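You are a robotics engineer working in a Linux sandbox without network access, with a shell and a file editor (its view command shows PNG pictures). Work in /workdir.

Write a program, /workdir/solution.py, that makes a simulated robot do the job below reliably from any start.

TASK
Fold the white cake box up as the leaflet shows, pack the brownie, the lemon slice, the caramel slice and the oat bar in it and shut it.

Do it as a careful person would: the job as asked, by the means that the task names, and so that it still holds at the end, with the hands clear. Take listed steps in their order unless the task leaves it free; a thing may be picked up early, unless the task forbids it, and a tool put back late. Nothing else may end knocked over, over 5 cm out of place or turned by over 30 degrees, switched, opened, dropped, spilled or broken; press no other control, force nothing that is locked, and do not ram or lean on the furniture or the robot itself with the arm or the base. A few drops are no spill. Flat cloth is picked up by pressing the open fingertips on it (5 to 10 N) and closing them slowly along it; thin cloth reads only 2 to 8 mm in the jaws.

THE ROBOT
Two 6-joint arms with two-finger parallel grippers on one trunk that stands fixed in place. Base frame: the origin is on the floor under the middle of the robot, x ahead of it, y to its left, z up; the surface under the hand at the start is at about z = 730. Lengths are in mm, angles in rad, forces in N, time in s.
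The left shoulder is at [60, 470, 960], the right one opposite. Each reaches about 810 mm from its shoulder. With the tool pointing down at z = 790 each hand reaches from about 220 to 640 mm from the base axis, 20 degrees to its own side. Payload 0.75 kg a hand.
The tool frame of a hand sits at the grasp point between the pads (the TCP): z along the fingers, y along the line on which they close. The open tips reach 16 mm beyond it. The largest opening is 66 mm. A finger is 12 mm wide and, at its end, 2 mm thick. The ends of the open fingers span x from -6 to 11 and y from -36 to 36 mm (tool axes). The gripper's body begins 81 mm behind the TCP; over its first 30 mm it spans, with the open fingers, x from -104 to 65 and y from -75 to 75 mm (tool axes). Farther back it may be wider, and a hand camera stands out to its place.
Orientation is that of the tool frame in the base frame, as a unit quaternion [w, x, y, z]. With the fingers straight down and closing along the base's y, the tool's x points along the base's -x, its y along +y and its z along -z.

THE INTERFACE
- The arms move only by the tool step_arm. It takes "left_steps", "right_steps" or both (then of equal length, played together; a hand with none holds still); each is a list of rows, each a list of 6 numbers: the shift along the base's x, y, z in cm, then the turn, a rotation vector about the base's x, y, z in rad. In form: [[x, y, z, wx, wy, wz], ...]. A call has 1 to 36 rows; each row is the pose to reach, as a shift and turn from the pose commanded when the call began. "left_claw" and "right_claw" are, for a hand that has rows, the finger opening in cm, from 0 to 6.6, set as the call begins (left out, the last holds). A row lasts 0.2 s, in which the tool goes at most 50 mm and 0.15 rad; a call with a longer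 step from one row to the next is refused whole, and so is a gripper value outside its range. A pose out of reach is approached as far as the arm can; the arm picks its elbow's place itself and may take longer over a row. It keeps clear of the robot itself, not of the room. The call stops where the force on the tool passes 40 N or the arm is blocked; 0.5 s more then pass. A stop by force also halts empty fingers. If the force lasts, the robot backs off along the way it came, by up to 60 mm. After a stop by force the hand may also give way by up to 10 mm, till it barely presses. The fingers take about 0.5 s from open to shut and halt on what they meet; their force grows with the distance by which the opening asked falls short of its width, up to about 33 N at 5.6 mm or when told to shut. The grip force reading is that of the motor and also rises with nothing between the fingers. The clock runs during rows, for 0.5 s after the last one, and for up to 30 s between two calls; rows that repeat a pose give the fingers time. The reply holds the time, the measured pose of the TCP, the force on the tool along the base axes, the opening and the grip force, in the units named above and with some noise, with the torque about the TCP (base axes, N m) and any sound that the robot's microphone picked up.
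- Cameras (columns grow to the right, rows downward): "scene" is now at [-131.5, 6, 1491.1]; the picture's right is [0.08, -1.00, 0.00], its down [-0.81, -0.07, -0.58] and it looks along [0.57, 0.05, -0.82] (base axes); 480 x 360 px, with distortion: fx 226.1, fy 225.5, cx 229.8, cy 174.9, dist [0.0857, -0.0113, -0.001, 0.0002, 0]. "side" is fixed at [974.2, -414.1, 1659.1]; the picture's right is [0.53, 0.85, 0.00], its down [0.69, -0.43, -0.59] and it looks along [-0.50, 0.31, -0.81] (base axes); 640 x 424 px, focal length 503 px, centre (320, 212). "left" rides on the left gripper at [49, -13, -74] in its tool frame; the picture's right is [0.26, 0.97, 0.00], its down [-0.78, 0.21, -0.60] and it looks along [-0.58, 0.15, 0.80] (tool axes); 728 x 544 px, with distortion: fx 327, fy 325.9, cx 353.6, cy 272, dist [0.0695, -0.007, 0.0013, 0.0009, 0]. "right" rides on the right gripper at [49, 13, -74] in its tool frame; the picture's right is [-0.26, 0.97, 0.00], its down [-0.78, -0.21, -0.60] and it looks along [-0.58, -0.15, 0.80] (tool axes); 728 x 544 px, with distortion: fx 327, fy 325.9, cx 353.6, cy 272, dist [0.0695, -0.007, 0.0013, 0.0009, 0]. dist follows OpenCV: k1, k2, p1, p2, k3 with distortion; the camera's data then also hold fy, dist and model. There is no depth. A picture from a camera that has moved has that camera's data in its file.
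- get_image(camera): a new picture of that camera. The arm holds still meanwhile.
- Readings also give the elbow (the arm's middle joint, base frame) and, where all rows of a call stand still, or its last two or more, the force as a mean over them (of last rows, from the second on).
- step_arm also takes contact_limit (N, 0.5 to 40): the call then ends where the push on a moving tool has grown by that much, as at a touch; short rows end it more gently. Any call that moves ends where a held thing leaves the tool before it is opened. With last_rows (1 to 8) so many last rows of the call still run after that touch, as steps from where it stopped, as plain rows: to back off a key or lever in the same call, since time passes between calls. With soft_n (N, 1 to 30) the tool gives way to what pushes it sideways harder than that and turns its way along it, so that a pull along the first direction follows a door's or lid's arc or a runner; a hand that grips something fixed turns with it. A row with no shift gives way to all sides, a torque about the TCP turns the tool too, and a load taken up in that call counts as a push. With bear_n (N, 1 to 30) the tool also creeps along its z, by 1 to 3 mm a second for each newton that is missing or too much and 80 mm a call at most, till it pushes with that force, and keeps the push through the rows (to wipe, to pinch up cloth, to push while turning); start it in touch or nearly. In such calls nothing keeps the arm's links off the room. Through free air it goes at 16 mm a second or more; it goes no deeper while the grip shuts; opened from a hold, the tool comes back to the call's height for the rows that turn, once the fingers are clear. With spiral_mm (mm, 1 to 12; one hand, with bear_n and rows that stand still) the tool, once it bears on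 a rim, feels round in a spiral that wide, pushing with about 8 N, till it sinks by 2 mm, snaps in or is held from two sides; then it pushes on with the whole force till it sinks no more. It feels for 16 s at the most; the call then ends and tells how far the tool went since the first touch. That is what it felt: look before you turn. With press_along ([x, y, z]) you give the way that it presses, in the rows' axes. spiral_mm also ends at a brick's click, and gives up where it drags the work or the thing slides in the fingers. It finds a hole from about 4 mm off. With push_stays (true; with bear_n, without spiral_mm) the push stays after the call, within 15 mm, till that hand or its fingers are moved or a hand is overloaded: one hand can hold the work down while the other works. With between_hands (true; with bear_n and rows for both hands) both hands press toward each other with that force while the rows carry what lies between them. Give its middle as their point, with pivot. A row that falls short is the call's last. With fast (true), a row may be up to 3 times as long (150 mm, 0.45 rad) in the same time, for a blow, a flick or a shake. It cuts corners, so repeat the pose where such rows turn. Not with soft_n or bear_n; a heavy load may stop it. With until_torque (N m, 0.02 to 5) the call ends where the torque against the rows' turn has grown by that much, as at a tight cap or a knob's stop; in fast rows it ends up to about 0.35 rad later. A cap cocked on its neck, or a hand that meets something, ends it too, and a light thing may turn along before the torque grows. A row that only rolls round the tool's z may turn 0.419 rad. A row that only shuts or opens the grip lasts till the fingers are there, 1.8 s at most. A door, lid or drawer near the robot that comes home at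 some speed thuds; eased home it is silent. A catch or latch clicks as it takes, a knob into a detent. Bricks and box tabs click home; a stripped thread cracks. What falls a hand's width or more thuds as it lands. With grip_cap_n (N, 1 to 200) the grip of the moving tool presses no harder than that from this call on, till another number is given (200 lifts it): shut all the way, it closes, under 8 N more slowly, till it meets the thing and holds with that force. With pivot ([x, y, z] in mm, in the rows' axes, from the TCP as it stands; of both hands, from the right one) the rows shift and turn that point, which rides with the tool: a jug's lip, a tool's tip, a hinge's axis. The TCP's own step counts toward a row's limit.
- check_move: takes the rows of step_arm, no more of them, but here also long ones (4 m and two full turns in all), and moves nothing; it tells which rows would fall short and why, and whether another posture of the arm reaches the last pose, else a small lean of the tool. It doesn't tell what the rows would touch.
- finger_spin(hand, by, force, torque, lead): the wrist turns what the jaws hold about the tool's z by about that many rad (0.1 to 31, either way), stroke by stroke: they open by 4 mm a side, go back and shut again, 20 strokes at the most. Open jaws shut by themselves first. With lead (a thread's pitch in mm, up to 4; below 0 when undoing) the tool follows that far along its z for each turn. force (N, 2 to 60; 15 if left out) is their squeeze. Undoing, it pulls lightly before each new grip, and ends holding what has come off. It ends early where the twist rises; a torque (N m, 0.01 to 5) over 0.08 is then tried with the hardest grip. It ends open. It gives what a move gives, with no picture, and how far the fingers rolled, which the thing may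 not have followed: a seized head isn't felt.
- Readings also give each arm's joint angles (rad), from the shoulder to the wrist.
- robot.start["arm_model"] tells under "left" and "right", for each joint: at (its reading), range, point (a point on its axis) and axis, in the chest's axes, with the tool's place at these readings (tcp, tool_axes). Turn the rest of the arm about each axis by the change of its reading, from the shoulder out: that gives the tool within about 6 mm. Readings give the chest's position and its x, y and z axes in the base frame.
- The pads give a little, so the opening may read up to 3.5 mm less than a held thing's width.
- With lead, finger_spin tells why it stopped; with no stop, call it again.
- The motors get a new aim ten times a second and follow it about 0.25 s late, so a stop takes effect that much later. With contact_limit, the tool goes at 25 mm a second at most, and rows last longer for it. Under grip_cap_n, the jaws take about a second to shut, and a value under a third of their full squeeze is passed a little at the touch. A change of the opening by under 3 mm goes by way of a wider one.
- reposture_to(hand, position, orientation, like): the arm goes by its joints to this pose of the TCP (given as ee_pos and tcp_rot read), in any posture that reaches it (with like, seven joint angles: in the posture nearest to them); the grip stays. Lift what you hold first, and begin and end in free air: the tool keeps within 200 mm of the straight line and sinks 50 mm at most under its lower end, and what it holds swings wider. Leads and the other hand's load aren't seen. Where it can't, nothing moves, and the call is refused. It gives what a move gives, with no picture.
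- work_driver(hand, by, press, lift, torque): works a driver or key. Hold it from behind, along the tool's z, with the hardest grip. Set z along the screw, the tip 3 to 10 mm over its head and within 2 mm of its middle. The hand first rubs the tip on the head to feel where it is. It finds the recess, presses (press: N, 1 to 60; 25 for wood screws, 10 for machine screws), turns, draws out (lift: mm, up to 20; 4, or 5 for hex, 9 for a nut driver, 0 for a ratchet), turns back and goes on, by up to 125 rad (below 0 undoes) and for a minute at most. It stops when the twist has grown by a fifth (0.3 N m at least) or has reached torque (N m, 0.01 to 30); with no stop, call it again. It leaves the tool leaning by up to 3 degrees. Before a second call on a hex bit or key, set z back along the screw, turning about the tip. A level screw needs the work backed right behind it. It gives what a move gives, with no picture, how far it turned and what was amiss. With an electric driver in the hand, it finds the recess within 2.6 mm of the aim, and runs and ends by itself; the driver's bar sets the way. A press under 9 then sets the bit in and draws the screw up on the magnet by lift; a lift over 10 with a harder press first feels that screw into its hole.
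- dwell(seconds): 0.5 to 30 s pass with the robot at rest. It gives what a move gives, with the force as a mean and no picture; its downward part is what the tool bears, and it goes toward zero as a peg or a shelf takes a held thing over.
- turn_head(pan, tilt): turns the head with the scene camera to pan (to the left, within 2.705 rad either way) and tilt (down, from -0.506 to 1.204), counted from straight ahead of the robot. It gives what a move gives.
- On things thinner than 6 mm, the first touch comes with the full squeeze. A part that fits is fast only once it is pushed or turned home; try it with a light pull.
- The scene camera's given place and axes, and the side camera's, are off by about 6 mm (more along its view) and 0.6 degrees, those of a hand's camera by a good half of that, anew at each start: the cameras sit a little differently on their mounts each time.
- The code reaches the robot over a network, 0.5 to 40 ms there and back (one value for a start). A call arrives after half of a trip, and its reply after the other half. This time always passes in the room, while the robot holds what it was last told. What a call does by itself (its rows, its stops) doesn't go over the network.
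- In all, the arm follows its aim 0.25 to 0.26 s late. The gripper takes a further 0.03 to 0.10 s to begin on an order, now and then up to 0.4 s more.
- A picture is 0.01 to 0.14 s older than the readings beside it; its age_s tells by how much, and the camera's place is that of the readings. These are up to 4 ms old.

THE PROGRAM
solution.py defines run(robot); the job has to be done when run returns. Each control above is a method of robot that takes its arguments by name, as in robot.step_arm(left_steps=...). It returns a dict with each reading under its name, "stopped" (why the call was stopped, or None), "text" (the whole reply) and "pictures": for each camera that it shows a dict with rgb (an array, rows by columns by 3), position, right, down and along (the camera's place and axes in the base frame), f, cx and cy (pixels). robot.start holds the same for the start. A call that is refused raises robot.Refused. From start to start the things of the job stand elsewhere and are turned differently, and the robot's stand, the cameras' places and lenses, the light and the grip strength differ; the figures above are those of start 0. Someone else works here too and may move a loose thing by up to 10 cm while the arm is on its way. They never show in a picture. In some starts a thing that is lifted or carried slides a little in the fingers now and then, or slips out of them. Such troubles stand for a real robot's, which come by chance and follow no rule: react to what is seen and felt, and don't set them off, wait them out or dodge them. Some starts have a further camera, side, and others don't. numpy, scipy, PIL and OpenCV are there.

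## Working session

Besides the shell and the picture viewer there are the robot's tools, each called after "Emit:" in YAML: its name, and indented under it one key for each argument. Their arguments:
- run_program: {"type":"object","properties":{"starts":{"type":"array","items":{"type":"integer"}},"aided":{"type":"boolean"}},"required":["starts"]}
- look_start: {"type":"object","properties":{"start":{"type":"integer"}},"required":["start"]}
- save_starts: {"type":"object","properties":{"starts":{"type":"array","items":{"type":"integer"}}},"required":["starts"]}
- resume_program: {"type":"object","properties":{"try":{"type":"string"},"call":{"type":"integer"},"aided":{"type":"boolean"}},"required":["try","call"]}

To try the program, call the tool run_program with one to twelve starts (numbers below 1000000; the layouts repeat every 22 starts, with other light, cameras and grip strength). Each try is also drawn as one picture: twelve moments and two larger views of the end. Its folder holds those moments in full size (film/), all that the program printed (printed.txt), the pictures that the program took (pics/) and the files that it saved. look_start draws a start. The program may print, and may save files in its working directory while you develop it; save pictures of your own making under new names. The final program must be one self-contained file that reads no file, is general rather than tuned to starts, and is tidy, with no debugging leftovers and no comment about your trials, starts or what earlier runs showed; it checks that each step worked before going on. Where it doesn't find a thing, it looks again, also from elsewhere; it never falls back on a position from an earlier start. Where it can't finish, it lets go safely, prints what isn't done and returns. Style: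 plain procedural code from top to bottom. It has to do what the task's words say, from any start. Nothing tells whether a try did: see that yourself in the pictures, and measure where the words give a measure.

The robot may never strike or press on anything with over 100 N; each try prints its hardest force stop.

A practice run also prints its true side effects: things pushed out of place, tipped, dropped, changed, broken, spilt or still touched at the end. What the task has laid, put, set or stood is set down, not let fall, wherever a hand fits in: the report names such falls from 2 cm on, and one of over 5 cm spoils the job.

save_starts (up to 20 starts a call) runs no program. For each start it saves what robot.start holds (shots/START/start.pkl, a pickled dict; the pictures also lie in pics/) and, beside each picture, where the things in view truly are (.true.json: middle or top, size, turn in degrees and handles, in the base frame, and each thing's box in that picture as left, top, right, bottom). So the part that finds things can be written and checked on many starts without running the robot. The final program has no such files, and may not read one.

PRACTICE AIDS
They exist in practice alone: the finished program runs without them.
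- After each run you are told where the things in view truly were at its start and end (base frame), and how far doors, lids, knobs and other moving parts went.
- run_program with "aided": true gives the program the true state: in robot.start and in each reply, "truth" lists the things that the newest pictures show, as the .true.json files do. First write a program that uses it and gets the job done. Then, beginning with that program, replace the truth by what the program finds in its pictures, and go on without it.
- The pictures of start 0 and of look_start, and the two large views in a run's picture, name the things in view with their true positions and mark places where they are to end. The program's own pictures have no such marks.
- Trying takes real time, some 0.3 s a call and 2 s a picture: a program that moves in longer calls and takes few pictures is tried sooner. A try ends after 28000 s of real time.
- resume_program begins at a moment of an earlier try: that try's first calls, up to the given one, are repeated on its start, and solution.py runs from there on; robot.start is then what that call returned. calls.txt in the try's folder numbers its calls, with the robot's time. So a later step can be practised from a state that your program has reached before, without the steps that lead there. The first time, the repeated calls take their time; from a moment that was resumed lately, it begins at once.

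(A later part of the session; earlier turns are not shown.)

Emit:
run_program:
  starts: [281,282,283,284,285,286,289,290,295,296,298,300]
  aided: true

```text
start 281: the program ran to its end; ended at 1404 s after 497 calls; force stops 0; side effects: none; picture: runs/180_start281/film.png
truly, at the start (base frame, mm): white cake box middle [491.0, -210.0, 731.0], turned -171.0 degrees; brownie middle [571.0, 222.0, 746.0], turned 120.0 degrees; white cake box inside top [492.0, -212.0, 733.0], turned -171.0 degrees; lemon slice middle [510.0, 183.0, 744.0], turned 115.0 degrees; caramel slice middle [447.0, 148.0, 745.0], turned 113.0 degrees; oat bar middle [380.0, 122.0, 745.0], turned 119.0 degrees; white cake box right side middle [366.0, -230.0, 731.0], turned to 0.0 degrees (shut 90.0, open 0.0); white cake box right front ear middle [348.0, -119.0, 731.0], turned to -0.0 degrees (shut 90.0, open 0.0); white cake box front wall middle [474.0, -99.0, 731.0], turned to -0.0 degrees (shut 90.0, open 0.0); white cake box right back ear middle [384.0, -340.0, 731.0], turned to 0.0 degrees (shut 90.0, open 0.0); white cake box back wall middle [509.0, -321.0, 731.0], turned to -0.0 degrees (shut 90.0, open 0.0); white cake box wall top middle [469.0, -71.0, 731.0], turned to -0.0 degrees (shut 90.0, open 0.0); white cake box inner wall middle [464.0, -42.0, 731.0], turned to -0.0 degrees (shut 90.0, open 0.0); small steel tray middle [477.0, 169.0, 735.0], turned 117.0 degrees; white cake box left side middle [617.0, -190.0, 731.0], turned to 0.0 degrees (shut 90.0, open 0.0); white cake box left front ear middle [599.0, -79.0, 731.0], turned to -0.0 degrees (shut 90.0, open 0.0)
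truly, at the end (base frame, mm): white cake box middle [386.0, -50.0, 731.0], turned -180.0 degrees; brownie middle [334.0, -5.0, 745.0], turned 91.0 degrees; white cake box inside top [386.0, -52.0, 733.0], turned -180.0 degrees; lemon slice middle [334.0, -90.0, 743.0], turned 91.0 degrees; caramel slice middle [387.0, -14.0, 744.0], turned 91.0 degrees; oat bar middle [439.0, -18.0, 744.0], turned 91.0 degrees; chimney biscuit middle [518.0, 378.0, 766.0], turned -90.0 degrees; fence biscuit middle [518.0, 463.0, 760.0], turned -90.0 degrees; forked tree biscuit middle [566.0, 378.0, 776.0], turned -90.0 degrees; snowman biscuit middle [566.0, 463.0, 775.0], turned -90.0 degrees; fence biscuit middle [518.0, 548.0, 760.0], turned -90.0 degrees; gingerbread man middle [566.0, 548.0, 774.0], turned -90.0 degrees; forked tree biscuit middle [614.0, 378.0, 776.0], turned -90.0 degrees; pointed tree biscuit middle [614.0, 463.0, 781.0], turned -90.0 degrees; white cake box back wall middle [386.0, -137.0, 757.0], turned to 90.0 degrees (shut 90.0, open 0.0); small biscuit holder middle [590.0, 463.0, 739.0], turned -90.0 degrees
truly, parts that move: white cake box right side turns from 90 (shut) to 0 (open) degrees: 0 at the start, 0 to 150.1 on the way, 89.5 at the end; white cake box right front ear turns from 90 (shut) to 0 (open) degrees: -0 at the start, -35.8 to 148.8 on the way, 89.6 at the end; white cake box front wall turns from 90 (shut) to 0 (open) degrees: -0 at the start, -0.2 to 90.5 on the way, 89.4 at the end; white cake box right back ear turns from 90 (shut) to 0 (open) degrees: 0 at the start, -36.2 to 149.9 on the way, 89.6 at the end; white cake box back wall turns from 90 (shut) to 0 (open) degrees: -0 at the start, -0.7 to 90.5 on the way, 90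 at the end; white cake box wall top turns from 90 (shut) to 0 (open) degrees: -0 at the start, -0.6 to 93.5 on the way, 91.9 at the end; white cake box inner wall turns from 90 (shut) to 0 (open) degrees: -0 at the start, -0 to 133.9 on the way, 87.3 at the end; white cake box left side turns from 90 (shut) to 0 (open) degrees: 0 at the start, 0 to 148.5 on the way, 89.5 at the end

start 282: the program ran to its end; ended at 1193 s after 419 calls; force stops 0; side effects: none; picture: runs/180_start282/film.png
truly, at the start (base frame, mm): white cake box middle [422.0, -206.0, 731.0], turned -174.0 degrees; brownie middle [382.0, 136.0, 746.0], turned -92.0 degrees; white cake box inside top [422.0, -207.0, 733.0], turned -174.0 degrees; lemon slice middle [454.0, 137.0, 744.0], turned -97.0 degrees; caramel slice middle [526.0, 133.0, 745.0], turned -99.0 degrees; oat bar middle [597.0, 120.0, 745.0], turned -93.0 degrees; white cake box front wall middle [410.0, -94.0, 731.0], turned to -0.0 degrees (shut 90.0, open 0.0); white cake box wall top middle [406.0, -65.0, 731.0], turned to -0.0 degrees (shut 90.0, open 0.0); white cake box right front ear middle [283.0, -108.0, 731.0], turned to -0.0 degrees (shut 90.0, open 0.0); white cake box right side middle [295.0, -220.0, 731.0], turned to 0.0 degrees (shut 90.0, open 0.0); white cake box inner wall middle [403.0, -37.0, 731.0], turned to -0.0 degrees (shut 90.0, open 0.0); white cake box left front ear middle [536.0, -80.0, 731.0], turned to -0.0 degrees (shut 90.0, open 0.0); white cake box left side middle [548.0, -192.0, 731.0], turned to 0.0 degrees (shut 90.0, open 0.0); white cake box back wall middle [434.0, -317.0, 731.0], turned to -0.0 degrees (shut 90.0, open 0.0); white cake box right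 back ear middle [308.0, -331.0, 731.0], turned to 0.0 degrees (shut 90.0, open 0.0); white cake box left back ear middle [560.0, -303.0, 731.0], turned to 0.0 degrees (shut 90.0, open 0.0)
truly, at the end (base frame, mm): white cake box middle [380.0, -46.0, 731.0], turned -180.0 degrees; brownie middle [383.0, -92.0, 745.0], turned -90.0 degrees; white cake box inside top [380.0, -48.0, 733.0], turned -180.0 degrees; lemon slice middle [328.0, -84.0, 743.0], turned -89.0 degrees; caramel slice middle [381.0, -11.0, 744.0], turned -90.0 degrees; oat bar middle [327.0, -13.0, 744.0], turned -90.0 degrees; chimney biscuit middle [568.0, 378.0, 766.0], turned -90.0 degrees; fence biscuit middle [568.0, 463.0, 760.0], turned -90.0 degrees; forked tree biscuit middle [616.0, 378.0, 776.0], turned -90.0 degrees; snowman biscuit middle [616.0, 463.0, 775.0], turned -90.0 degrees; fence biscuit middle [568.0, 548.0, 760.0], turned -90.0 degrees; white cake box back wall middle [381.0, -134.0, 757.0], turned to 89.0 degrees (shut 90.0, open 0.0); white cake box right back ear middle [308.0, -130.0, 757.0], turned to 89.5 degrees (shut 90.0, open 0.0); white cake box left back ear middle [454.0, -129.0, 757.0], turned to 89.5 degrees (shut 90.0, open 0.0); gingerbread man middle [616.0, 548.0, 774.0], turned -90.0 degrees; forked tree biscuit middle [664.0, 378.0, 776.0], turned -90.0 degrees
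truly, parts that move: white cake box front wall turns from 90 (shut) to 0 (open) degrees: -0 at the start, -0.2 to 90.5 on the way, 89.4 at the end; white cake box wall top turns from 90 (shut) to 0 (open) degrees: -0 at the start, -0.6 to 87.6 on the way, 86.3 at the end; white cake box right front ear turns from 90 (shut) to 0 (open) degrees: -0 at the start, -32.6 to 149.2 on the way, 89.6 at the end; white cake box right side turns from 90 (shut) to 0 (open) degrees: 0 at the start, 0 to 149.3 on the way, 89.4 at the end; white cake box inner wall turns from 90 (shut) to 0 (open) degrees: -0 at the start, -0 to 135.5 on the way, 92.9 at the end; white cake box left front ear turns from 90 (shut) to 0 (open) degrees: -0 at the start, -30.2 to 149.3 on the way, 89.6 at the end; white cake box left side turns from 90 (shut) to 0 (open) degrees: 0 at the start, 0 to 148.9 on the way, 89.4 at the end; white cake box back wall turns from 90 (shut) to 0 (open) degrees: -0 at the start, -1.3 to 90.5 on the way, 89 at the end

start 283: the program ran to its end; ended at 1285 s after 448 calls; force stops 0; side effects: none; picture: runs/180_start283/film.png
truly, at the start (base frame, mm): white cake box middle [393.0, -79.0, 731.0], turned -157.0 degrees; brownie middle [345.0, 219.0, 746.0], turned -89.0 degrees; white cake box inside top [393.0, -80.0, 733.0], turned -157.0 degrees; lemon slice middle [418.0, 222.0, 744.0], turned -94.0 degrees; caramel slice middle [490.0, 221.0, 745.0], turned -96.0 degrees; oat bar middle [561.0, 211.0, 745.0], turned -90.0 degrees; white cake box front wall middle [348.0, 24.0, 731.0], turned to -0.0 degrees (shut 90.0, open 0.0); white cake box wall top middle [337.0, 51.0, 731.0], turned to -0.0 degrees (shut 90.0, open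 0.0); white cake box right side middle [276.0, -129.0, 731.0], turned to 0.0 degrees (shut 90.0, open 0.0); white cake box right front ear middle [231.0, -26.0, 731.0], turned to -0.0 degrees (shut 90.0, open 0.0); white cake box inner wall middle [325.0, 77.0, 731.0], turned to -0.0 degrees (shut 90.0, open 0.0); white cake box left side middle [509.0, -28.0, 731.0], turned to 0.0 degrees (shut 90.0, open 0.0); white cake box left front ear middle [464.0, 75.0, 731.0], turned to -0.0 degrees (shut 90.0, open 0.0); white cake box back wall middle [437.0, -182.0, 731.0], turned to -0.0 degrees (shut 90.0, open 0.0); white cake box right back ear middle [320.0, -232.0, 731.0], turned to 0.0 degrees (shut 90.0, open 0.0); small steel tray middle [454.0, 218.0, 735.0], turned -92.0 degrees
truly, at the end (base frame, mm): white cake box middle [382.0, -44.0, 731.0], turned 179.0 degrees; brownie middle [436.0, -5.0, 745.0], turned -91.0 degrees; white cake box inside top [382.0, -46.0, 733.0], turned 179.0 degrees; lemon slice middle [384.0, -9.0, 743.0], turned -90.0 degrees; caramel slice middle [385.0, -87.0, 744.0], turned -91.0 degrees; oat bar middle [331.0, -13.0, 744.0], turned -91.0 degrees; chimney biscuit middle [518.0, 478.0, 766.0], turned -90.0 degrees; forked tree biscuit middle [566.0, 478.0, 776.0], turned -90.0 degrees; fence biscuit middle [518.0, 563.0, 760.0], turned -90.0 degrees; small steel tray middle [454.0, 218.0, 735.0], turned -92.0 degrees; snowman biscuit middle [566.0, 563.0, 775.0], turned -90.0 degrees; forked tree biscuit middle [614.0, 478.0, 776.0], turned -90.0 degrees; white cake box back wall middle [380.0, -131.0, 757.0], turned to 89.2 degrees (shut 90.0, open 0.0); white cake box left back ear middle [453.0, -129.0, 757.0], turned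 to 89.5 degrees (shut 90.0, open 0.0); white cake box right back ear middle [307.0, -126.0, 757.0], turned to 89.5 degrees (shut 90.0, open 0.0); pointed tree biscuit middle [614.0, 563.0, 781.0], turned -90.0 degrees
truly, parts that move: white cake box front wall turns from 90 (shut) to 0 (open) degrees: -0 at the start, -0.1 to 90.5 on the way, 89.4 at the end; white cake box wall top turns from 90 (shut) to 0 (open) degrees: -0 at the start, -0.6 to 89.9 on the way, 88.3 at the end; white cake box right side turns from 90 (shut) to 0 (open) degrees: 0 at the start, 0 to 148.1 on the way, 89.4 at the end; white cake box right front ear turns from 90 (shut) to 0 (open) degrees: -0 at the start, -27.8 to 147.1 on the way, 89.6 at the end; white cake box inner wall turns from 90 (shut) to 0 (open) degrees: -0 at the start, -0 to 131.7 on the way, 90.9 at the end; white cake box left side turns from 90 (shut) to 0 (open) degrees: 0 at the start, 0 to 148.2 on the way, 89.4 at the end; white cake box left front ear turns from 90 (shut) to 0 (open) degrees: -0 at the start, -27.8 to 146.8 on the way, 89.6 at the end; white cake box back wall turns from 90 (shut) to 0 (open) degrees: -0 at the start, -1.1 to 90.5 on the way, 89.2 at the end

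start 284: the program ran to its end; ended at 1230 s after 438 calls; force stops 0; side effects: none; picture: runs/180_start284/film.png
truly, at the start (base frame, mm): white cake box middle [418.0, -88.0, 731.0], turned 173.0 degrees; brownie middle [426.0, 234.0, 746.0], turned -83.0 degrees; white cake box inside top [418.0, -89.0, 733.0], turned 173.0 degrees; lemon slice middle [497.0, 246.0, 744.0], turned -88.0 degrees; caramel slice middle [569.0, 253.0, 745.0], turned -90.0 degrees; oat bar middle [641.0, 250.0, 745.0], turned -84.0 degrees; white cake box right side middle [292.0, -73.0, 731.0], turned to 0.0 degrees (shut 90.0, open 0.0); white cake box right front ear middle [305.0, 39.0, 731.0], turned to -0.0 degrees (shut 90.0, open 0.0); white cake box front wall middle [431.0, 24.0, 731.0], turned to -0.0 degrees (shut 90.0, open 0.0); white cake box wall top middle [434.0, 53.0, 731.0], turned to -0.0 degrees (shut 90.0, open 0.0); white cake box inner wall middle [437.0, 81.0, 731.0], turned to -0.0 degrees (shut 90.0, open 0.0); white cake box right back ear middle [279.0, -184.0, 731.0], turned to 0.0 degrees (shut 90.0, open 0.0); white cake box back wall middle [405.0, -199.0, 731.0], turned to -0.0 degrees (shut 90.0, open 0.0); white cake box left side middle [544.0, -102.0, 731.0], turned to 0.0 degrees (shut 90.0, open 0.0); white cake box left front ear middle [557.0, 10.0, 731.0], turned to -0.0 degrees (shut 90.0, open 0.0); white cake box left back ear middle [532.0, -213.0, 731.0], turned to 0.0 degrees (shut 90.0, open 0.0)
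truly, at the end (base frame, mm): white cake box middle [382.0, -42.0, 731.0], turned 180.0 degrees; brownie middle [435.0, 0.0, 745.0], turned -90.0 degrees; white cake box inside top [382.0, -44.0, 733.0], turned 180.0 degrees; lemon slice middle [384.0, -82.0, 743.0], turned -90.0 degrees; caramel slice middle [384.0, -5.0, 744.0], turned -90.0 degrees; oat bar middle [329.0, -12.0, 744.0], turned -91.0 degrees; chimney biscuit middle [518.0, 478.0, 766.0], turned -90.0 degrees; forked tree biscuit middle [566.0, 478.0, 776.0], turned -90.0 degrees; fence biscuit middle [518.0, 563.0, 760.0], turned -90.0 degrees; snowman biscuit middle [566.0, 563.0, 775.0], turned -90.0 degrees; white cake box back wall middle [382.0, -129.0, 757.0], turned to 89.9 degrees (shut 90.0, open 0.0); forked tree biscuit middle [614.0, 478.0, 776.0], turned -90.0 degrees; small steel tray middle [533.0, 245.0, 735.0], turned -86.0 degrees; white cake box left back ear middle [455.0, -126.0, 757.0], turned to 89.6 degrees (shut 90.0, open 0.0); white cake box right back ear middle [309.0, -126.0, 757.0], turned to 89.6 degrees (shut 90.0, open 0.0); pointed tree biscuit middle [614.0, 563.0, 781.0], turned -90.0 degrees
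truly, parts that move: white cake box right side turns from 90 (shut) to 0 (open) degrees: 0 at the start, 0 to 150.2 on the way, 89.4 at the end; white cake box right front ear turns from 90 (shut) to 0 (open) degrees: -0 at the start, -36 to 150.6 on the way, 89.6 at the end; white cake box front wall turns from 90 (shut) to 0 (open) degrees: -0 at the start, -0.2 to 90.6 on the way, 89.4 at the end; white cake box wall top turns from 90 (shut) to 0 (open) degrees: -0 at the start, -0.5 to 92 on the way, 90.4 at the end; white cake box inner wall turns from 90 (shut) to 0 (open) degrees: -0 at the start, -0 to 133.5 on the way, 88.8 at the end; white cake box right back ear turns from 90 (shut) to 0 (open) degrees: 0 at the start, -36.5 to 149.8 on the way, 89.6 at the end; white cake box back wall turns from 90 (shut) to 0 (open) degrees: -0 at the start, -1.5 to 90.5 on the way, 89.9 at the end; white cake box left side turns from 90 (shut) to 0 (open) degrees: 0 at the start, 0 to 149.8 on the way, 89.4 at the end

start 285: the program ran to its end; ended at 1214 s after 429 calls; force stops 0; side effects: none; picture: runs/180_start285/film.png
truly, at the start (base frame, mm): white cake box middle [482.0, -128.0, 731.0], turned -174.0 degrees; brownie middle [419.0, 217.0, 746.0], turned -69.0 degrees; white cake box inside top [482.0, -130.0, 733.0], turned -174.0 degrees; lemon slice middle [486.0, 246.0, 744.0], turned -74.0 degrees; caramel slice middle [554.0, 270.0, 745.0], turned -76.0 degrees; oat bar middle [624.0, 285.0, 745.0], turned -70.0 degrees; white cake box right side middle [355.0, -141.0, 731.0], turned to 0.0 degrees (shut 90.0, open 0.0); white cake box right front ear middle [344.0, -29.0, 731.0], turned to -0.0 degrees (shut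 90.0, open 0.0); white cake box right back ear middle [366.0, -252.0, 731.0], turned to 0.0 degrees (shut 90.0, open 0.0); white cake box front wall middle [471.0, -17.0, 731.0], turned to -0.0 degrees (shut 90.0, open 0.0); white cake box back wall middle [493.0, -240.0, 731.0], turned to -0.0 degrees (shut 90.0, open 0.0); white cake box wall top middle [468.0, 12.0, 731.0], turned to -0.0 degrees (shut 90.0, open 0.0); white cake box inner wall middle [465.0, 40.0, 731.0], turned to -0.0 degrees (shut 90.0, open 0.0); small steel tray middle [521.0, 254.0, 735.0], turned -72.0 degrees; white cake box left side middle [608.0, -116.0, 731.0], turned to 0.0 degrees (shut 90.0, open 0.0); white cake box right lid wing middle [387.0, -361.0, 731.0], turned to 0.0 degrees (shut 90.0, open 0.0)
truly, at the end (base frame, mm): white cake box middle [384.0, -45.0, 731.0], turned 179.0 degrees; brownie middle [334.0, -91.0, 745.0], turned -91.0 degrees; white cake box inside top [384.0, -47.0, 733.0], turned 179.0 degrees; lemon slice middle [388.0, -8.0, 743.0], turned -90.0 degrees; caramel slice middle [389.0, -88.0, 744.0], turned -91.0 degrees; oat bar middle [333.0, -16.0, 744.0], turned -90.0 degrees; chimney biscuit middle [568.0, 478.0, 766.0], turned -90.0 degrees; white cake box back wall middle [383.0, -133.0, 757.0], turned to 88.0 degrees (shut 90.0, open 0.0); small steel tray middle [521.0, 254.0, 735.0], turned -72.0 degrees; forked tree biscuit middle [616.0, 478.0, 776.0], turned -90.0 degrees; white cake box left back ear middle [456.0, -130.0, 757.0], turned to 89.5 degrees (shut 90.0, open 0.0); fence biscuit middle [568.0, 563.0, 760.0], turned -90.0 degrees; white cake box right back ear middle [310.0, -128.0, 757.0], turned to 89.6 degrees (shut 90.0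, open 0.0); snowman biscuit middle [616.0, 563.0, 775.0], turned -90.0 degrees; forked tree biscuit middle [664.0, 478.0, 776.0], turned -90.0 degrees; white cake box lid middle [384.0, -52.0, 779.0], turned to 94.2 degrees (shut 90.0, open 0.0)
truly, parts that move: white cake box right side turns from 90 (shut) to 0 (open) degrees: 0 at the start, 0 to 149.5 on the way, 89.6 at the end; white cake box right front ear turns from 90 (shut) to 0 (open) degrees: -0 at the start, -33.3 to 148.6 on the way, 89.6 at the end; white cake box right back ear turns from 90 (shut) to 0 (open) degrees: 0 at the start, -33.7 to 156.4 on the way, 89.6 at the end; white cake box front wall turns from 90 (shut) to 0 (open) degrees: -0 at the start, -0.2 to 90.6 on the way, 89.5 at the end; white cake box back wall turns from 90 (shut) to 0 (open) degrees: -0 at the start, -1.5 to 90.5 on the way, 88 at the end; white cake box wall top turns from 90 (shut) to 0 (open) degrees: -0 at the start, -0.7 to 94.7 on the way, 92.7 at the end; white cake box inner wall turns from 90 (shut) to 0 (open) degrees: -0 at the start, -0 to 135.8 on the way, 86.5 at the end; white cake box left side turns from 90 (shut) to 0 (open) degrees: 0 at the start, 0 to 148.9 on the way, 89.6 at the end

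start 286: the program ran to its end; ended at 1279 s after 440 calls; force stops 0; side effects: none; picture: runs/180_start286/film.png
truly, at the start (base frame, mm): white cake box middle [459.0, -157.0, 731.0], turned 156.0 degrees; brownie middle [427.0, 280.0, 746.0], turned -99.0 degrees; white cake box inside top [458.0, -159.0, 733.0], turned 156.0 degrees; lemon slice middle [499.0, 271.0, 744.0], turned -104.0 degrees; caramel slice middle [569.0, 258.0, 745.0], turned -106.0 degrees; oat bar middle [638.0, 237.0, 745.0], turned -100.0 degrees; white cake box right side middle [343.0, -105.0, 731.0], turned to 0.0 degrees (shut 90.0, open 0.0); white cake box right front ear middle [389.0, -3.0, 731.0], turned to -0.0 degrees (shut 90.0, open 0.0); white cake box right back ear middle [297.0, -207.0, 731.0], turned to 0.0 degrees (shut 90.0, open 0.0); white cake box front wall middle [505.0, -55.0, 731.0], turned to -0.0 degrees (shut 90.0, open 0.0); white cake box wall top middle [517.0, -28.0, 731.0], turned to -0.0 degrees (shut 90.0, open 0.0); white cake box inner wall middle [528.0, -3.0, 731.0], turned to -0.0 degrees (shut 90.0, open 0.0); white cake box back wall middle [413.0, -260.0, 731.0], turned to -0.0 degrees (shut 90.0, open 0.0); white cake box right lid wing middle [261.0, -313.0, 731.0], turned to 0.0 degrees (shut 90.0, open 0.0); small steel tray middle [533.0, 261.0, 735.0], turned -102.0 degrees; white cake box left side middle [575.0, -209.0, 731.0], turned to 0.0 degrees (shut 90.0, open 0.0)
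truly, at the end (base frame, mm): white cake box middle [377.0, -41.0, 731.0], turned -180.0 degrees; brownie middle [431.0, 4.0, 745.0], turned -89.0 degrees; white cake box inside top [377.0, -43.0, 733.0], turned -180.0 degrees; lemon slice middle [379.0, -5.0, 743.0], turned -89.0 degrees; caramel slice middle [382.0, -83.0, 744.0], turned -89.0 degrees; oat bar middle [325.0, -13.0, 744.0], turned -89.0 degrees; chimney biscuit middle [518.0, 428.0, 766.0], turned -90.0 degrees; forked tree biscuit middle [566.0, 428.0, 776.0], turned -90.0 degrees; fence biscuit middle [518.0, 513.0, 760.0], turned -90.0 degrees; snowman biscuit middle [566.0, 513.0, 775.0], turned -90.0 degrees; forked tree biscuit middle [614.0, 428.0, 776.0], turned -90.0 degrees; fence biscuit middle [518.0, 598.0, 760.0], turned -90.0 degrees; small steel tray middle [533.0, 261.0, 735.0], turned -102.0 degrees; white cake box back wall middle [378.0, -128.0, 757.0], turned to 90.0 degrees (shut 90.0, open 0.0); pointed tree biscuit middle [614.0, 513.0, 781.0], turned -90.0 degrees; gingerbread man middle [566.0, 598.0, 774.0], turned -90.0 degrees
truly, parts that move: white cake box right side turns from 90 (shut) to 0 (open) degrees: 0 at the start, 0 to 147.9 on the way, 89.5 at the end; white cake box right front ear turns from 90 (shut) to 0 (open) degrees: -0 at the start, -27.8 to 146.4 on the way, 89.6 at the end; white cake box right back ear turns from 90 (shut) to 0 (open) degrees: 0 at the start, -27.8 to 152.6 on the way, 89.6 at the end; white cake box front wall turns from 90 (shut) to 0 (open) degrees: -0 at the start, -0.1 to 90.5 on the way, 89.4 at the end; white cake box wall top turns from 90 (shut) to 0 (open) degrees: -0 at the start, -0.4 to 92.5 on the way, 90.5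 at the end; white cake box inner wall turns from 90 (shut) to 0 (open) degrees: -0 at the start, -0 to 133.6 on the way, 88.7 at the end; white cake box back wall turns from 90 (shut) to 0 (open) degrees: -0 at the start, -1.1 to 90.5 on the way, 90 at the end; white cake box right lid wing turns from 90 (shut) to 0 (open) degrees: 0 at the start, 0 to 151.8 on the way, 90.3 at the end

start 289: the program ran to its end; ended at 1402 s after 494 calls; force stops 0; side effects: none; picture: runs/180_start289/film.png
truly, at the start (base frame, mm): white cake box middle [353.0, -83.0, 731.0], turned 158.0 degrees; brownie middle [730.0, 280.0, 746.0], turned 89.0 degrees; white cake box inside top [353.0, -84.0, 733.0], turned 158.0 degrees; lemon slice middle [657.0, 278.0, 744.0], turned 84.0 degrees; caramel slice middle [585.0, 281.0, 745.0], turned 82.0 degrees; oat bar middle [514.0, 293.0, 745.0], turned 88.0 degrees; chimney biscuit middle [468.0, 478.0, 766.0], turned -90.0 degrees; forked tree biscuit middle [516.0, 478.0, 776.0], turned -90.0 degrees; forked tree biscuit middle [564.0, 478.0, 776.0], turned -90.0 degrees; white cake box inner wall middle [415.0, 75.0, 731.0], turned to -0.0 degrees (shut 90.0, open 0.0); white cake box right side middle [235.0, -36.0, 731.0], turned to 0.0 degrees (shut 90.0, open 0.0); white cake box right front ear middle [276.0, 68.0, 731.0], turned to -0.0 degrees (shut 90.0, open 0.0); small steel tray middle [622.0, 283.0, 735.0], turned 86.0 degrees; fence biscuit middle [468.0, 563.0, 760.0], turned -90.0 degrees; white cake box front wall middle [394.0, 22.0, 731.0], turned to -0.0 degrees (shut 90.0, open 0.0); white cake box wall top middle [405.0, 49.0, 731.0], turned to -0.0 degrees (shut 90.0, open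 0.0)
truly, at the end (base frame, mm): white cake box middle [380.0, -45.0, 731.0], turned -179.0 degrees; brownie middle [385.0, -99.0, 745.0], turned 1.0 degrees; white cake box inside top [380.0, -46.0, 733.0], turned -179.0 degrees; lemon slice middle [328.0, -11.0, 743.0], turned 91.0 degrees; caramel slice middle [382.0, -9.0, 744.0], turned 91.0 degrees; oat bar middle [434.0, -21.0, 744.0], turned 91.0 degrees; chimney biscuit middle [468.0, 478.0, 766.0], turned -90.0 degrees; forked tree biscuit middle [516.0, 478.0, 776.0], turned -90.0 degrees; fence biscuit middle [468.0, 563.0, 760.0], turned -90.0 degrees; forked tree biscuit middle [564.0, 478.0, 776.0], turned -90.0 degrees; snowman biscuit middle [516.0, 563.0, 775.0], turned -90.0 degrees; pointed tree biscuit middle [564.0, 563.0, 781.0], turned -90.0 degrees; white cake box back wall middle [381.0, -132.0, 757.0], turned to 88.0 degrees (shut 90.0, open 0.0); small biscuit holder middle [540.0, 563.0, 739.0], turned -90.0 degrees; white cake box left back ear middle [454.0, -127.0, 757.0], turned to 89.5 degrees (shut 90.0, open 0.0); fence biscuit middle [468.0, 648.0, 760.0], turned -90.0 degrees
truly, parts that move: white cake box inner wall turns from 90 (shut) to 0 (open) degrees: -0 at the start, -0 to 134.1 on the way, 87 at the end; white cake box right side turns from 90 (shut) to 0 (open) degrees: 0 at the start, 0 to 148.7 on the way, 89.5 at the end; white cake box right front ear turns from 90 (shut) to 0 (open) degrees: -0 at the start, -29.7 to 151.7 on the way, 89.6 at the end; white cake box front wall turns from 90 (shut) to 0 (open) degrees: -0 at the start, -0.2 to 90.6 on the way, 89.4 at the end; white cake box wall top turns from 90 (shut) to 0 (open) degrees: -0 at the start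, -0.4 to 94.2 on the way, 92.2 at the end; white cake box left lid wing turns from 90 (shut) to 0 (open) degrees: 0 at the start, 0 to 172 on the way, 89.8 at the end; white cake box lid flap turns from 90 (shut) to 0 (open) degrees: 0 at the start, 0 to 115.2 on the way, 86 at the end; white cake box lid turns from 90 (shut) to 0 (open) degrees: -0 at the start, -2 to 93.8 on the way, 93.8 at the end

start 290: the program ran to its end; ended at 1365 s after 481 calls; force stops 0; side effects: none; picture: runs/180_start290/film.png
truly, at the start (base frame, mm): white cake box middle [439.0, -146.0, 731.0], turned -169.0 degrees; brownie middle [649.0, 217.0, 746.0], turned 89.0 degrees; white cake box inside top [439.0, -148.0, 733.0], turned -169.0 degrees; lemon slice middle [577.0, 215.0, 744.0], turned 84.0 degrees; caramel slice middle [505.0, 218.0, 745.0], turned 82.0 degrees; oat bar middle [433.0, 231.0, 745.0], turned 88.0 degrees; white cake box right front ear middle [293.0, -59.0, 731.0], turned to -0.0 degrees (shut 90.0, open 0.0); chimney biscuit middle [518.0, 428.0, 766.0], turned -90.0 degrees; small steel tray middle [541.0, 221.0, 735.0], turned 86.0 degrees; white cake box right side middle [314.0, -169.0, 731.0], turned to 0.0 degrees (shut 90.0, open 0.0); forked tree biscuit middle [566.0, 428.0, 776.0], turned -90.0 degrees; white cake box front wall middle [418.0, -36.0, 731.0], turned to -0.0 degrees (shut 90.0, open 0.0); white cake box wall top middle [413.0, -7.0, 731.0], turned to -0.0 degrees (shut 90.0, open 0.0); white cake box inner wall middle [408.0, 21.0, 731.0], turned to -0.0 degrees (shut 90.0, open 0.0); forked tree biscuit middle [614.0, 428.0, 776.0], turned -90.0 degrees; fence biscuit middle [518.0, 513.0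, 760.0], turned -90.0 degrees
truly, at the end (base frame, mm): white cake box middle [374.0, -43.0, 731.0], turned 179.0 degrees; brownie middle [322.0, -1.0, 745.0], turned 90.0 degrees; white cake box inside top [374.0, -45.0, 733.0], turned 179.0 degrees; lemon slice middle [323.0, -84.0, 743.0], turned 90.0 degrees; caramel slice middle [377.0, -9.0, 744.0], turned 90.0 degrees; oat bar middle [431.0, -16.0, 744.0], turned 91.0 degrees; chimney biscuit middle [518.0, 428.0, 766.0], turned -90.0 degrees; forked tree biscuit middle [566.0, 428.0, 776.0], turned -90.0 degrees; fence biscuit middle [518.0, 513.0, 760.0], turned -90.0 degrees; snowman biscuit middle [566.0, 513.0, 775.0], turned -90.0 degrees; forked tree biscuit middle [614.0, 428.0, 776.0], turned -90.0 degrees; fence biscuit middle [518.0, 598.0, 760.0], turned -90.0 degrees; white cake box back wall middle [373.0, -129.0, 757.0], turned to 89.9 degrees (shut 90.0, open 0.0); pointed tree biscuit middle [614.0, 513.0, 781.0], turned -90.0 degrees; white cake box left back ear middle [446.0, -127.0, 757.0], turned to 89.6 degrees (shut 90.0, open 0.0); gingerbread man middle [566.0, 598.0, 774.0], turned -90.0 degrees
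truly, parts that move: white cake box right front ear turns from 90 (shut) to 0 (open) degrees: -0 at the start, -27.9 to 148.4 on the way, 89.6 at the end; white cake box right side turns from 90 (shut) to 0 (open) degrees: 0 at the start, 0 to 148.2 on the way, 89.4 at the end; white cake box front wall turns from 90 (shut) to 0 (open) degrees: -0 at the start, -0.2 to 90.6 on the way, 89.4 at the end; white cake box wall top turns from 90 (shut) to 0 (open) degrees: -0 at the start, -0.2 to 91 on the way, 89.8 at the end; white cake box inner wall turns from 90 (shut) to 0 (open) degrees: -0 at the start, -0 to 133.1 on the way, 89.4 at the end; white cake box right lid wing turns from 90 (shut) to 0 (open) degrees: 0 at the start, 0 to 157 on the way, 90.8 at the end; white cake box lid turns from 90 (shut) to 0 (open) degrees: 0 at the start, -1.8 to 92.2 on the way, 92.2 at the end; white cake box right back ear turns from 90 (shut) to 0 (open) degrees: 0 at the start, -28.3 to 153.1 on the way, 89.6 at the end

start 295: the program ran to its end; ended at 1284 s after 445 calls; force stops 0; side effects: none; picture: runs/180_start295/film.png
truly, at the start (base frame, mm): white cake box middle [414.0, -52.0, 731.0], turned -152.0 degrees; brownie middle [322.0, 229.0, 746.0], turned -72.0 degrees; white cake box inside top [415.0, -53.0, 733.0], turned -152.0 degrees; lemon slice middle [389.0, 255.0, 744.0], turned -77.0 degrees; caramel slice middle [458.0, 275.0, 745.0], turned -79.0 degrees; oat bar middle [529.0, 288.0, 745.0], turned -73.0 degrees; white cake box front wall middle [361.0, 47.0, 731.0], turned to -0.0 degrees (shut 90.0, open 0.0); white cake box right side middle [302.0, -111.0, 731.0], turned to 0.0 degrees (shut 90.0, open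 0.0); white cake box wall top middle [348.0, 73.0, 731.0], turned to -0.0 degrees (shut 90.0, open 0.0); white cake box right front ear middle [249.0, -12.0, 731.0], turned to -0.0 degrees (shut 90.0, open 0.0); chimney biscuit middle [468.0, 428.0, 766.0], turned -90.0 degrees; white cake box inner wall middle [334.0, 98.0, 731.0], turned to -0.0 degrees (shut 90.0, open 0.0); forked tree biscuit middle [516.0, 428.0, 776.0], turned -90.0 degrees; small steel tray middle [425.0, 261.0, 735.0], turned -75.0 degrees; white cake box back wall middle [467.0, -151.0, 731.0], turned to -0.0 degrees (shut 90.0, open 0.0); white cake box left side middle [526.0, 8.0, 731.0], turned to 0.0 degrees (shut 90.0, open 0.0)
truly, at the end (base frame, mm): white cake box middle [383.0, -47.0, 731.0], turned 178.0 degrees; brownie middle [439.0, -3.0, 745.0], turned -91.0 degrees; white cake box inside top [383.0, -49.0, 733.0], turned 178.0 degrees; lemon slice middle [384.0, -10.0, 743.0], turned -90.0 degrees; caramel slice middle [384.0, -87.0, 744.0], turned -92.0 degrees; oat bar middle [332.0, -15.0, 744.0], turned -92.0 degrees; chimney biscuit middle [468.0, 428.0, 766.0], turned -90.0 degrees; forked tree biscuit middle [516.0, 428.0, 776.0], turned -90.0 degrees; fence biscuit middle [468.0, 513.0, 760.0], turned -90.0 degrees; snowman biscuit middle [516.0, 513.0, 775.0], turned -90.0 degrees; forked tree biscuit middle [564.0, 428.0, 776.0], turned -90.0 degrees; small steel tray middle [425.0, 261.0, 735.0], turned -75.0 degrees; pointed tree biscuit middle [564.0, 513.0, 781.0], turned -90.0 degrees; fence biscuit middle [468.0, 598.0, 760.0], turned -90.0 degrees; small biscuit holder middle [540.0, 513.0, 739.0], turned -90.0 degrees; gingerbread man middle [516.0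, 598.0, 774.0], turned -90.0 degrees
truly, parts that move: white cake box front wall turns from 90 (shut) to 0 (open) degrees: -0 at the start, -0.2 to 90.6 on the way, 89.5 at the end; white cake box right side turns from 90 (shut) to 0 (open) degrees: 0 at the start, 0 to 149 on the way, 89.6 at the end; white cake box wall top turns from 90 (shut) to 0 (open) degrees: -0 at the start, -0.3 to 95 on the way, 92.6 at the end; white cake box right front ear turns from 90 (shut) to 0 (open) degrees: -0 at the start, -30.9 to 147.3 on the way, 89.6 at the end; white cake box inner wall turns from 90 (shut) to 0 (open) degrees: -0 at the start, -0 to 131 on the way, 86.6 at the end; white cake box back wall turns from 90 (shut) to 0 (open) degrees: -0 at the start, -1.6 to 90.5 on the way, 88.8 at the end; white cake box left side turns from 90 (shut) to 0 (open) degrees: 0 at the start, 0 to 152.3 on the way, 89.5 at the end; white cake box right lid wing turns from 90 (shut) to 0 (open) degrees: 0 at the start, 0 to 163.4 on the way, 90.4 at the end

start 296: the program ran to its end; ended at 1218 s after 433 calls; force stops 0; side effects: none; picture: runs/180_start296/film.png
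truly, at the start (base frame, mm): white cake box middle [402.0, -186.0, 731.0], turned -163.0 degrees; brownie middle [299.0, 357.0, 746.0], turned -163.0 degrees; white cake box inside top [403.0, -188.0, 733.0], turned -163.0 degrees; lemon slice middle [323.0, 289.0, 744.0], turned -168.0 degrees; caramel slice middle [342.0, 219.0, 745.0], turned -170.0 degrees; oat bar middle [353.0, 148.0, 745.0], turned -164.0 degrees; small steel tray middle [329.0, 253.0, 735.0], turned -166.0 degrees; chimney biscuit middle [468.0, 428.0, 766.0], turned -90.0 degrees; forked tree biscuit middle [516.0, 428.0, 776.0], turned -90.0 degrees; forked tree biscuit middle [564.0, 428.0, 776.0], turned -90.0 degrees; white cake box right front ear middle [247.0, -116.0, 731.0], turned to -0.0 degrees (shut 90.0, open 0.0); white cake box wall top middle [360.0, -51.0, 731.0], turned to -0.0 degrees (shut 90.0, open 0.0); white cake box inner wall middle [352.0, -24.0, 731.0], turned to -0.0 degrees (shut 90.0, open 0.0); white cake box front wall middle [369.0, -79.0, 731.0], turned to -0.0 degrees (shut 90.0, open 0.0); fence biscuit middle [468.0, 513.0, 760.0], turned -90.0 degrees; white cake box right side middle [281.0, -224.0, 731.0], turned to 0.0 degrees (shut 90.0, open 0.0)
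truly, at the end (base frame, mm): white cake box middle [390.0, -48.0, 731.0], turned 179.0 degrees; brownie middle [444.0, -6.0, 745.0], turned 89.0 degrees; lemon slice middle [392.0, -90.0, 743.0], turned 90.0 degrees; caramel slice middle [392.0, -11.0, 744.0], turned 90.0 degrees; oat bar middle [338.0, -17.0, 744.0], turned 90.0 degrees; chimney biscuit middle [468.0, 428.0, 766.0], turned -90.0 degrees; forked tree biscuit middle [516.0, 428.0, 776.0], turned -90.0 degrees; fence biscuit middle [468.0, 513.0, 760.0], turned -90.0 degrees; snowman biscuit middle [516.0, 513.0, 775.0], turned -90.0 degrees; forked tree biscuit middle [564.0, 428.0, 776.0], turned -90.0 degrees; pointed tree biscuit middle [564.0, 513.0, 781.0], turned -90.0 degrees; small steel tray middle [329.0, 253.0, 735.0], turned -166.0 degrees; small biscuit holder middle [540.0, 513.0, 739.0], turned -90.0 degrees; fence biscuit middle [468.0, 598.0, 760.0], turned -90.0 degrees; gingerbread man middle [516.0, 598.0, 774.0], turned -90.0 degrees; white cake box back wall middle [389.0, -135.0, 757.0], turned to 89.9 degrees (shut 90.0, open 0.0)
truly, parts that move: white cake box right front ear turns from 90 (shut) to 0 (open) degrees: -0 at the start, -27.9 to 146.8 on the way, 89.6 at the end; white cake box wall top turns from 90 (shut) to 0 (open) degrees: -0 at the start, -0.2 to 87.5 on the way, 86.6 at the end; white cake box inner wall turns from 90 (shut) to 0 (open) degrees: -0 at the start, -0 to 131.5 on the way, 92.5 at the end; white cake box front wall turns from 90 (shut) to 0 (open) degrees: -0 at the start, -0.1 to 90.5 on the way, 89.4 at the end; white cake box right side turns from 90 (shut) to 0 (open) degrees: 0 at the start, 0 to 148.2 on the way, 89.4 at the end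; white cake box right lid wing turns from 90 (shut) to 0 (open) degrees: 0 at the start, 0 to 160.2 on the way, 91.1 at the end; white cake box lid turns from 90 (shut) to 0 (open) degrees: 0 at the start, -1.9 to 92 on the way, 92 at the end; white cake box right back ear turns from 90 (shut) to 0 (open) degrees: 0 at the start, -28.2 to 150.2 on the way, 89.6 at the end

start 298: the program ran to its end; ended at 1264 s after 447 calls; force stops 0; side effects: none; picture: runs/180_start298/film.png
truly, at the start (base frame, mm): white cake box middle [413.0, -114.0, 731.0], turned -161.0 degrees; brownie middle [475.0, 212.0, 746.0], turned 73.0 degrees; white cake box inside top [413.0, -115.0, 733.0], turned -161.0 degrees; lemon slice middle [405.0, 230.0, 744.0], turned 68.0 degrees; caramel slice middle [337.0, 254.0, 745.0], turned 66.0 degrees; oat bar middle [272.0, 285.0, 745.0], turned 72.0 degrees; white cake box front wall middle [375.0, -8.0, 731.0], turned to -0.0 degrees (shut 90.0, open 0.0); white cake box wall top middle [366.0, 19.0, 731.0], turned to -0.0 degrees (shut 90.0, open 0.0); white cake box right front ear middle [256.0, -49.0, 731.0], turned to -0.0 degrees (shut 90.0, open 0.0); white cake box right side middle [292.0, -156.0, 731.0], turned to 0.0 degrees (shut 90.0, open 0.0); white cake box inner wall middle [357.0, 46.0, 731.0], turned to -0.0 degrees (shut 90.0, open 0.0); small steel tray middle [372.0, 246.0, 735.0], turned 70.0 degrees; white cake box left front ear middle [495.0, 34.0, 731.0], turned to -0.0 degrees (shut 90.0, open 0.0); white cake box left side middle [533.0, -72.0, 731.0], turned to 0.0 degrees (shut 90.0, open 0.0); white cake box back wall middle [450.0, -220.0, 731.0], turned to -0.0 degrees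 (shut 90.0, open 0.0); chimney biscuit middle [418.0, 478.0, 766.0], turned -90.0 degrees
truly, at the end (base frame, mm): white cake box middle [386.0, -42.0, 731.0], turned -180.0 degrees; brownie middle [331.0, 2.0, 745.0], turned 91.0 degrees; white cake box inside top [386.0, -44.0, 733.0], turned -180.0 degrees; lemon slice middle [336.0, -83.0, 743.0], turned 90.0 degrees; caramel slice middle [387.0, -5.0, 744.0], turned 91.0 degrees; oat bar middle [389.0, -75.0, 744.0], turned 91.0 degrees; chimney biscuit middle [418.0, 478.0, 766.0], turned -90.0 degrees; forked tree biscuit middle [466.0, 478.0, 776.0], turned -90.0 degrees; forked tree biscuit middle [514.0, 478.0, 776.0], turned -90.0 degrees; snowman biscuit middle [466.0, 563.0, 775.0], turned -90.0 degrees; fence biscuit middle [418.0, 563.0, 760.0], turned -90.0 degrees; pointed tree biscuit middle [514.0, 563.0, 781.0], turned -90.0 degrees; small steel tray middle [372.0, 246.0, 735.0], turned 70.0 degrees; small biscuit holder middle [490.0, 563.0, 739.0], turned -90.0 degrees; ridge biscuit middle [562.0, 563.0, 766.0], turned -90.0 degrees; gingerbread man middle [466.0, 648.0, 774.0], turned -90.0 degrees
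truly, parts that move: white cake box front wall turns from 90 (shut) to 0 (open) degrees: -0 at the start, -0.1 to 90.5 on the way, 89.5 at the end; white cake box wall top turns from 90 (shut) to 0 (open) degrees: -0 at the start, -0.3 to 86.3 on the way, 84.7 at the end; white cake box right front ear turns from 90 (shut) to 0 (open) degrees: -0 at the start, -30.4 to 151 on the way, 89.6 at the end; white cake box right side turns from 90 (shut) to 0 (open) degrees: 0 at the start, 0 to 148.8 on the way, 89.5 at the end; white cake box inner wall turns from 90 (shut) to 0 (open) degrees: -0 at the start, -0 to 136.5 on the way, 94.5 at the end; white cake box left front ear turns from 90 (shut) to 0 (open) degrees: -0 at the start, -28.7 to 147.7 on the way, 89.6 at the end; white cake box left side turns from 90 (shut) to 0 (open) degrees: 0 at the start, 0 to 148.5 on the way, 89.3 at the end; white cake box back wall turns from 90 (shut) to 0 (open) degrees: -0 at the start, -1.1 to 90.5 on the way, 89.4 at the end

start 300: the program ran to its end; ended at 1287 s after 471 calls; force stops 1, the hardest at 41 N; side effects: none; picture: runs/180_start300/film.png
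truly, at the start (base frame, mm): white cake box middle [338.0, -112.0, 731.0], turned -171.0 degrees; brownie middle [503.0, 244.0, 746.0], turned 107.0 degrees; white cake box inside top [338.0, -114.0, 733.0], turned -171.0 degrees; lemon slice middle [435.0, 220.0, 744.0], turned 102.0 degrees; caramel slice middle [366.0, 200.0, 745.0], turned 100.0 degrees; oat bar middle [294.0, 190.0, 745.0], turned 106.0 degrees; small steel tray middle [400.0, 214.0, 735.0], turned 104.0 degrees; white cake box front wall middle [321.0, -1.0, 731.0], turned to -0.0 degrees (shut 90.0, open 0.0); white cake box wall top middle [317.0, 27.0, 731.0], turned to -0.0 degrees (shut 90.0, open 0.0); white cake box left side middle [464.0, -93.0, 731.0], turned to 0.0 degrees (shut 90.0, open 0.0); white cake box inner wall middle [313.0, 55.0, 731.0], turned to -0.0 degrees (shut 90.0, open 0.0); white cake box left front ear middle [447.0, 18.0, 731.0], turned to -0.0 degrees (shut 90.0, open 0.0); chimney biscuit middle [468.0, 428.0, 766.0], turned -90.0 degrees; white cake box right side middle [212.0, -131.0, 731.0], turned to 0.0 degrees (shut 90.0, open 0.0); white cake box back wall middle [355.0, -223.0, 731.0], turned to -0.0 degrees (shut 90.0, open 0.0); forked tree biscuit middle [516.0, 428.0, 776.0], turned -90.0 degrees
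truly, at the end (base frame, mm): white cake box middle [381.0, -47.0, 731.0], turned 180.0 degrees; brownie middle [328.0, -2.0, 745.0], turned 91.0 degrees; lemon slice middle [329.0, -84.0, 743.0], turned 90.0 degrees; caramel slice middle [383.0, -11.0, 744.0], turned 89.0 degrees; oat bar middle [436.0, -16.0, 744.0], turned 90.0 degrees; chimney biscuit middle [468.0, 428.0, 766.0], turned -90.0 degrees; forked tree biscuit middle [516.0, 428.0, 776.0], turned -90.0 degrees; fence biscuit middle [468.0, 513.0, 760.0], turned -90.0 degrees; snowman biscuit middle [516.0, 513.0, 775.0], turned -90.0 degrees; forked tree biscuit middle [564.0, 428.0, 776.0], turned -90.0 degrees; pointed tree biscuit middle [564.0, 513.0, 781.0], turned -90.0 degrees; fence biscuit middle [468.0, 598.0, 760.0], turned -90.0 degrees; small biscuit holder middle [540.0, 513.0, 739.0], turned -90.0 degrees; small steel tray middle [400.0, 214.0, 735.0], turned 104.0 degrees; gingerbread man middle [516.0, 598.0, 774.0], turned -90.0 degrees; white cake box back wall middle [381.0, -133.0, 757.0], turned to 90.0 degrees (shut 90.0, open 0.0)
truly, parts that move: white cake box front wall turns from 90 (shut) to 0 (open) degrees: -0 at the start, -0.3 to 90.6 on the way, 89.4 at the end; white cake box wall top turns from 90 (shut) to 0 (open) degrees: -0 at the start, -0.8 to 92.8 on the way, 91 at the end; white cake box left side turns from 90 (shut) to 0 (open) degrees: 0 at the start, 0 to 148.2 on the way, 89.4 at the end; white cake box inner wall turns from 90 (shut) to 0 (open) degrees: -0 at the start, -0 to 132.2 on the way, 88.2 at the end; white cake box left front ear turns from 90 (shut) to 0 (open) degrees: -0 at the start, -27.8 to 147.2 on the way, 89.6 at the end; white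 cake box right side turns from 90 (shut) to 0 (open) degrees: 0 at the start, 0 to 148 on the way, 89.4 at the end; white cake box back wall turns from 90 (shut) to 0 (open) degrees: -0 at the start, -1.2 to 90.5 on the way, 90 at the end; white cake box lid flap turns from 90 (shut) to 0 (open) degrees: 0 at the start, 0 to 117.5 on the way, 88.5 at the end
```

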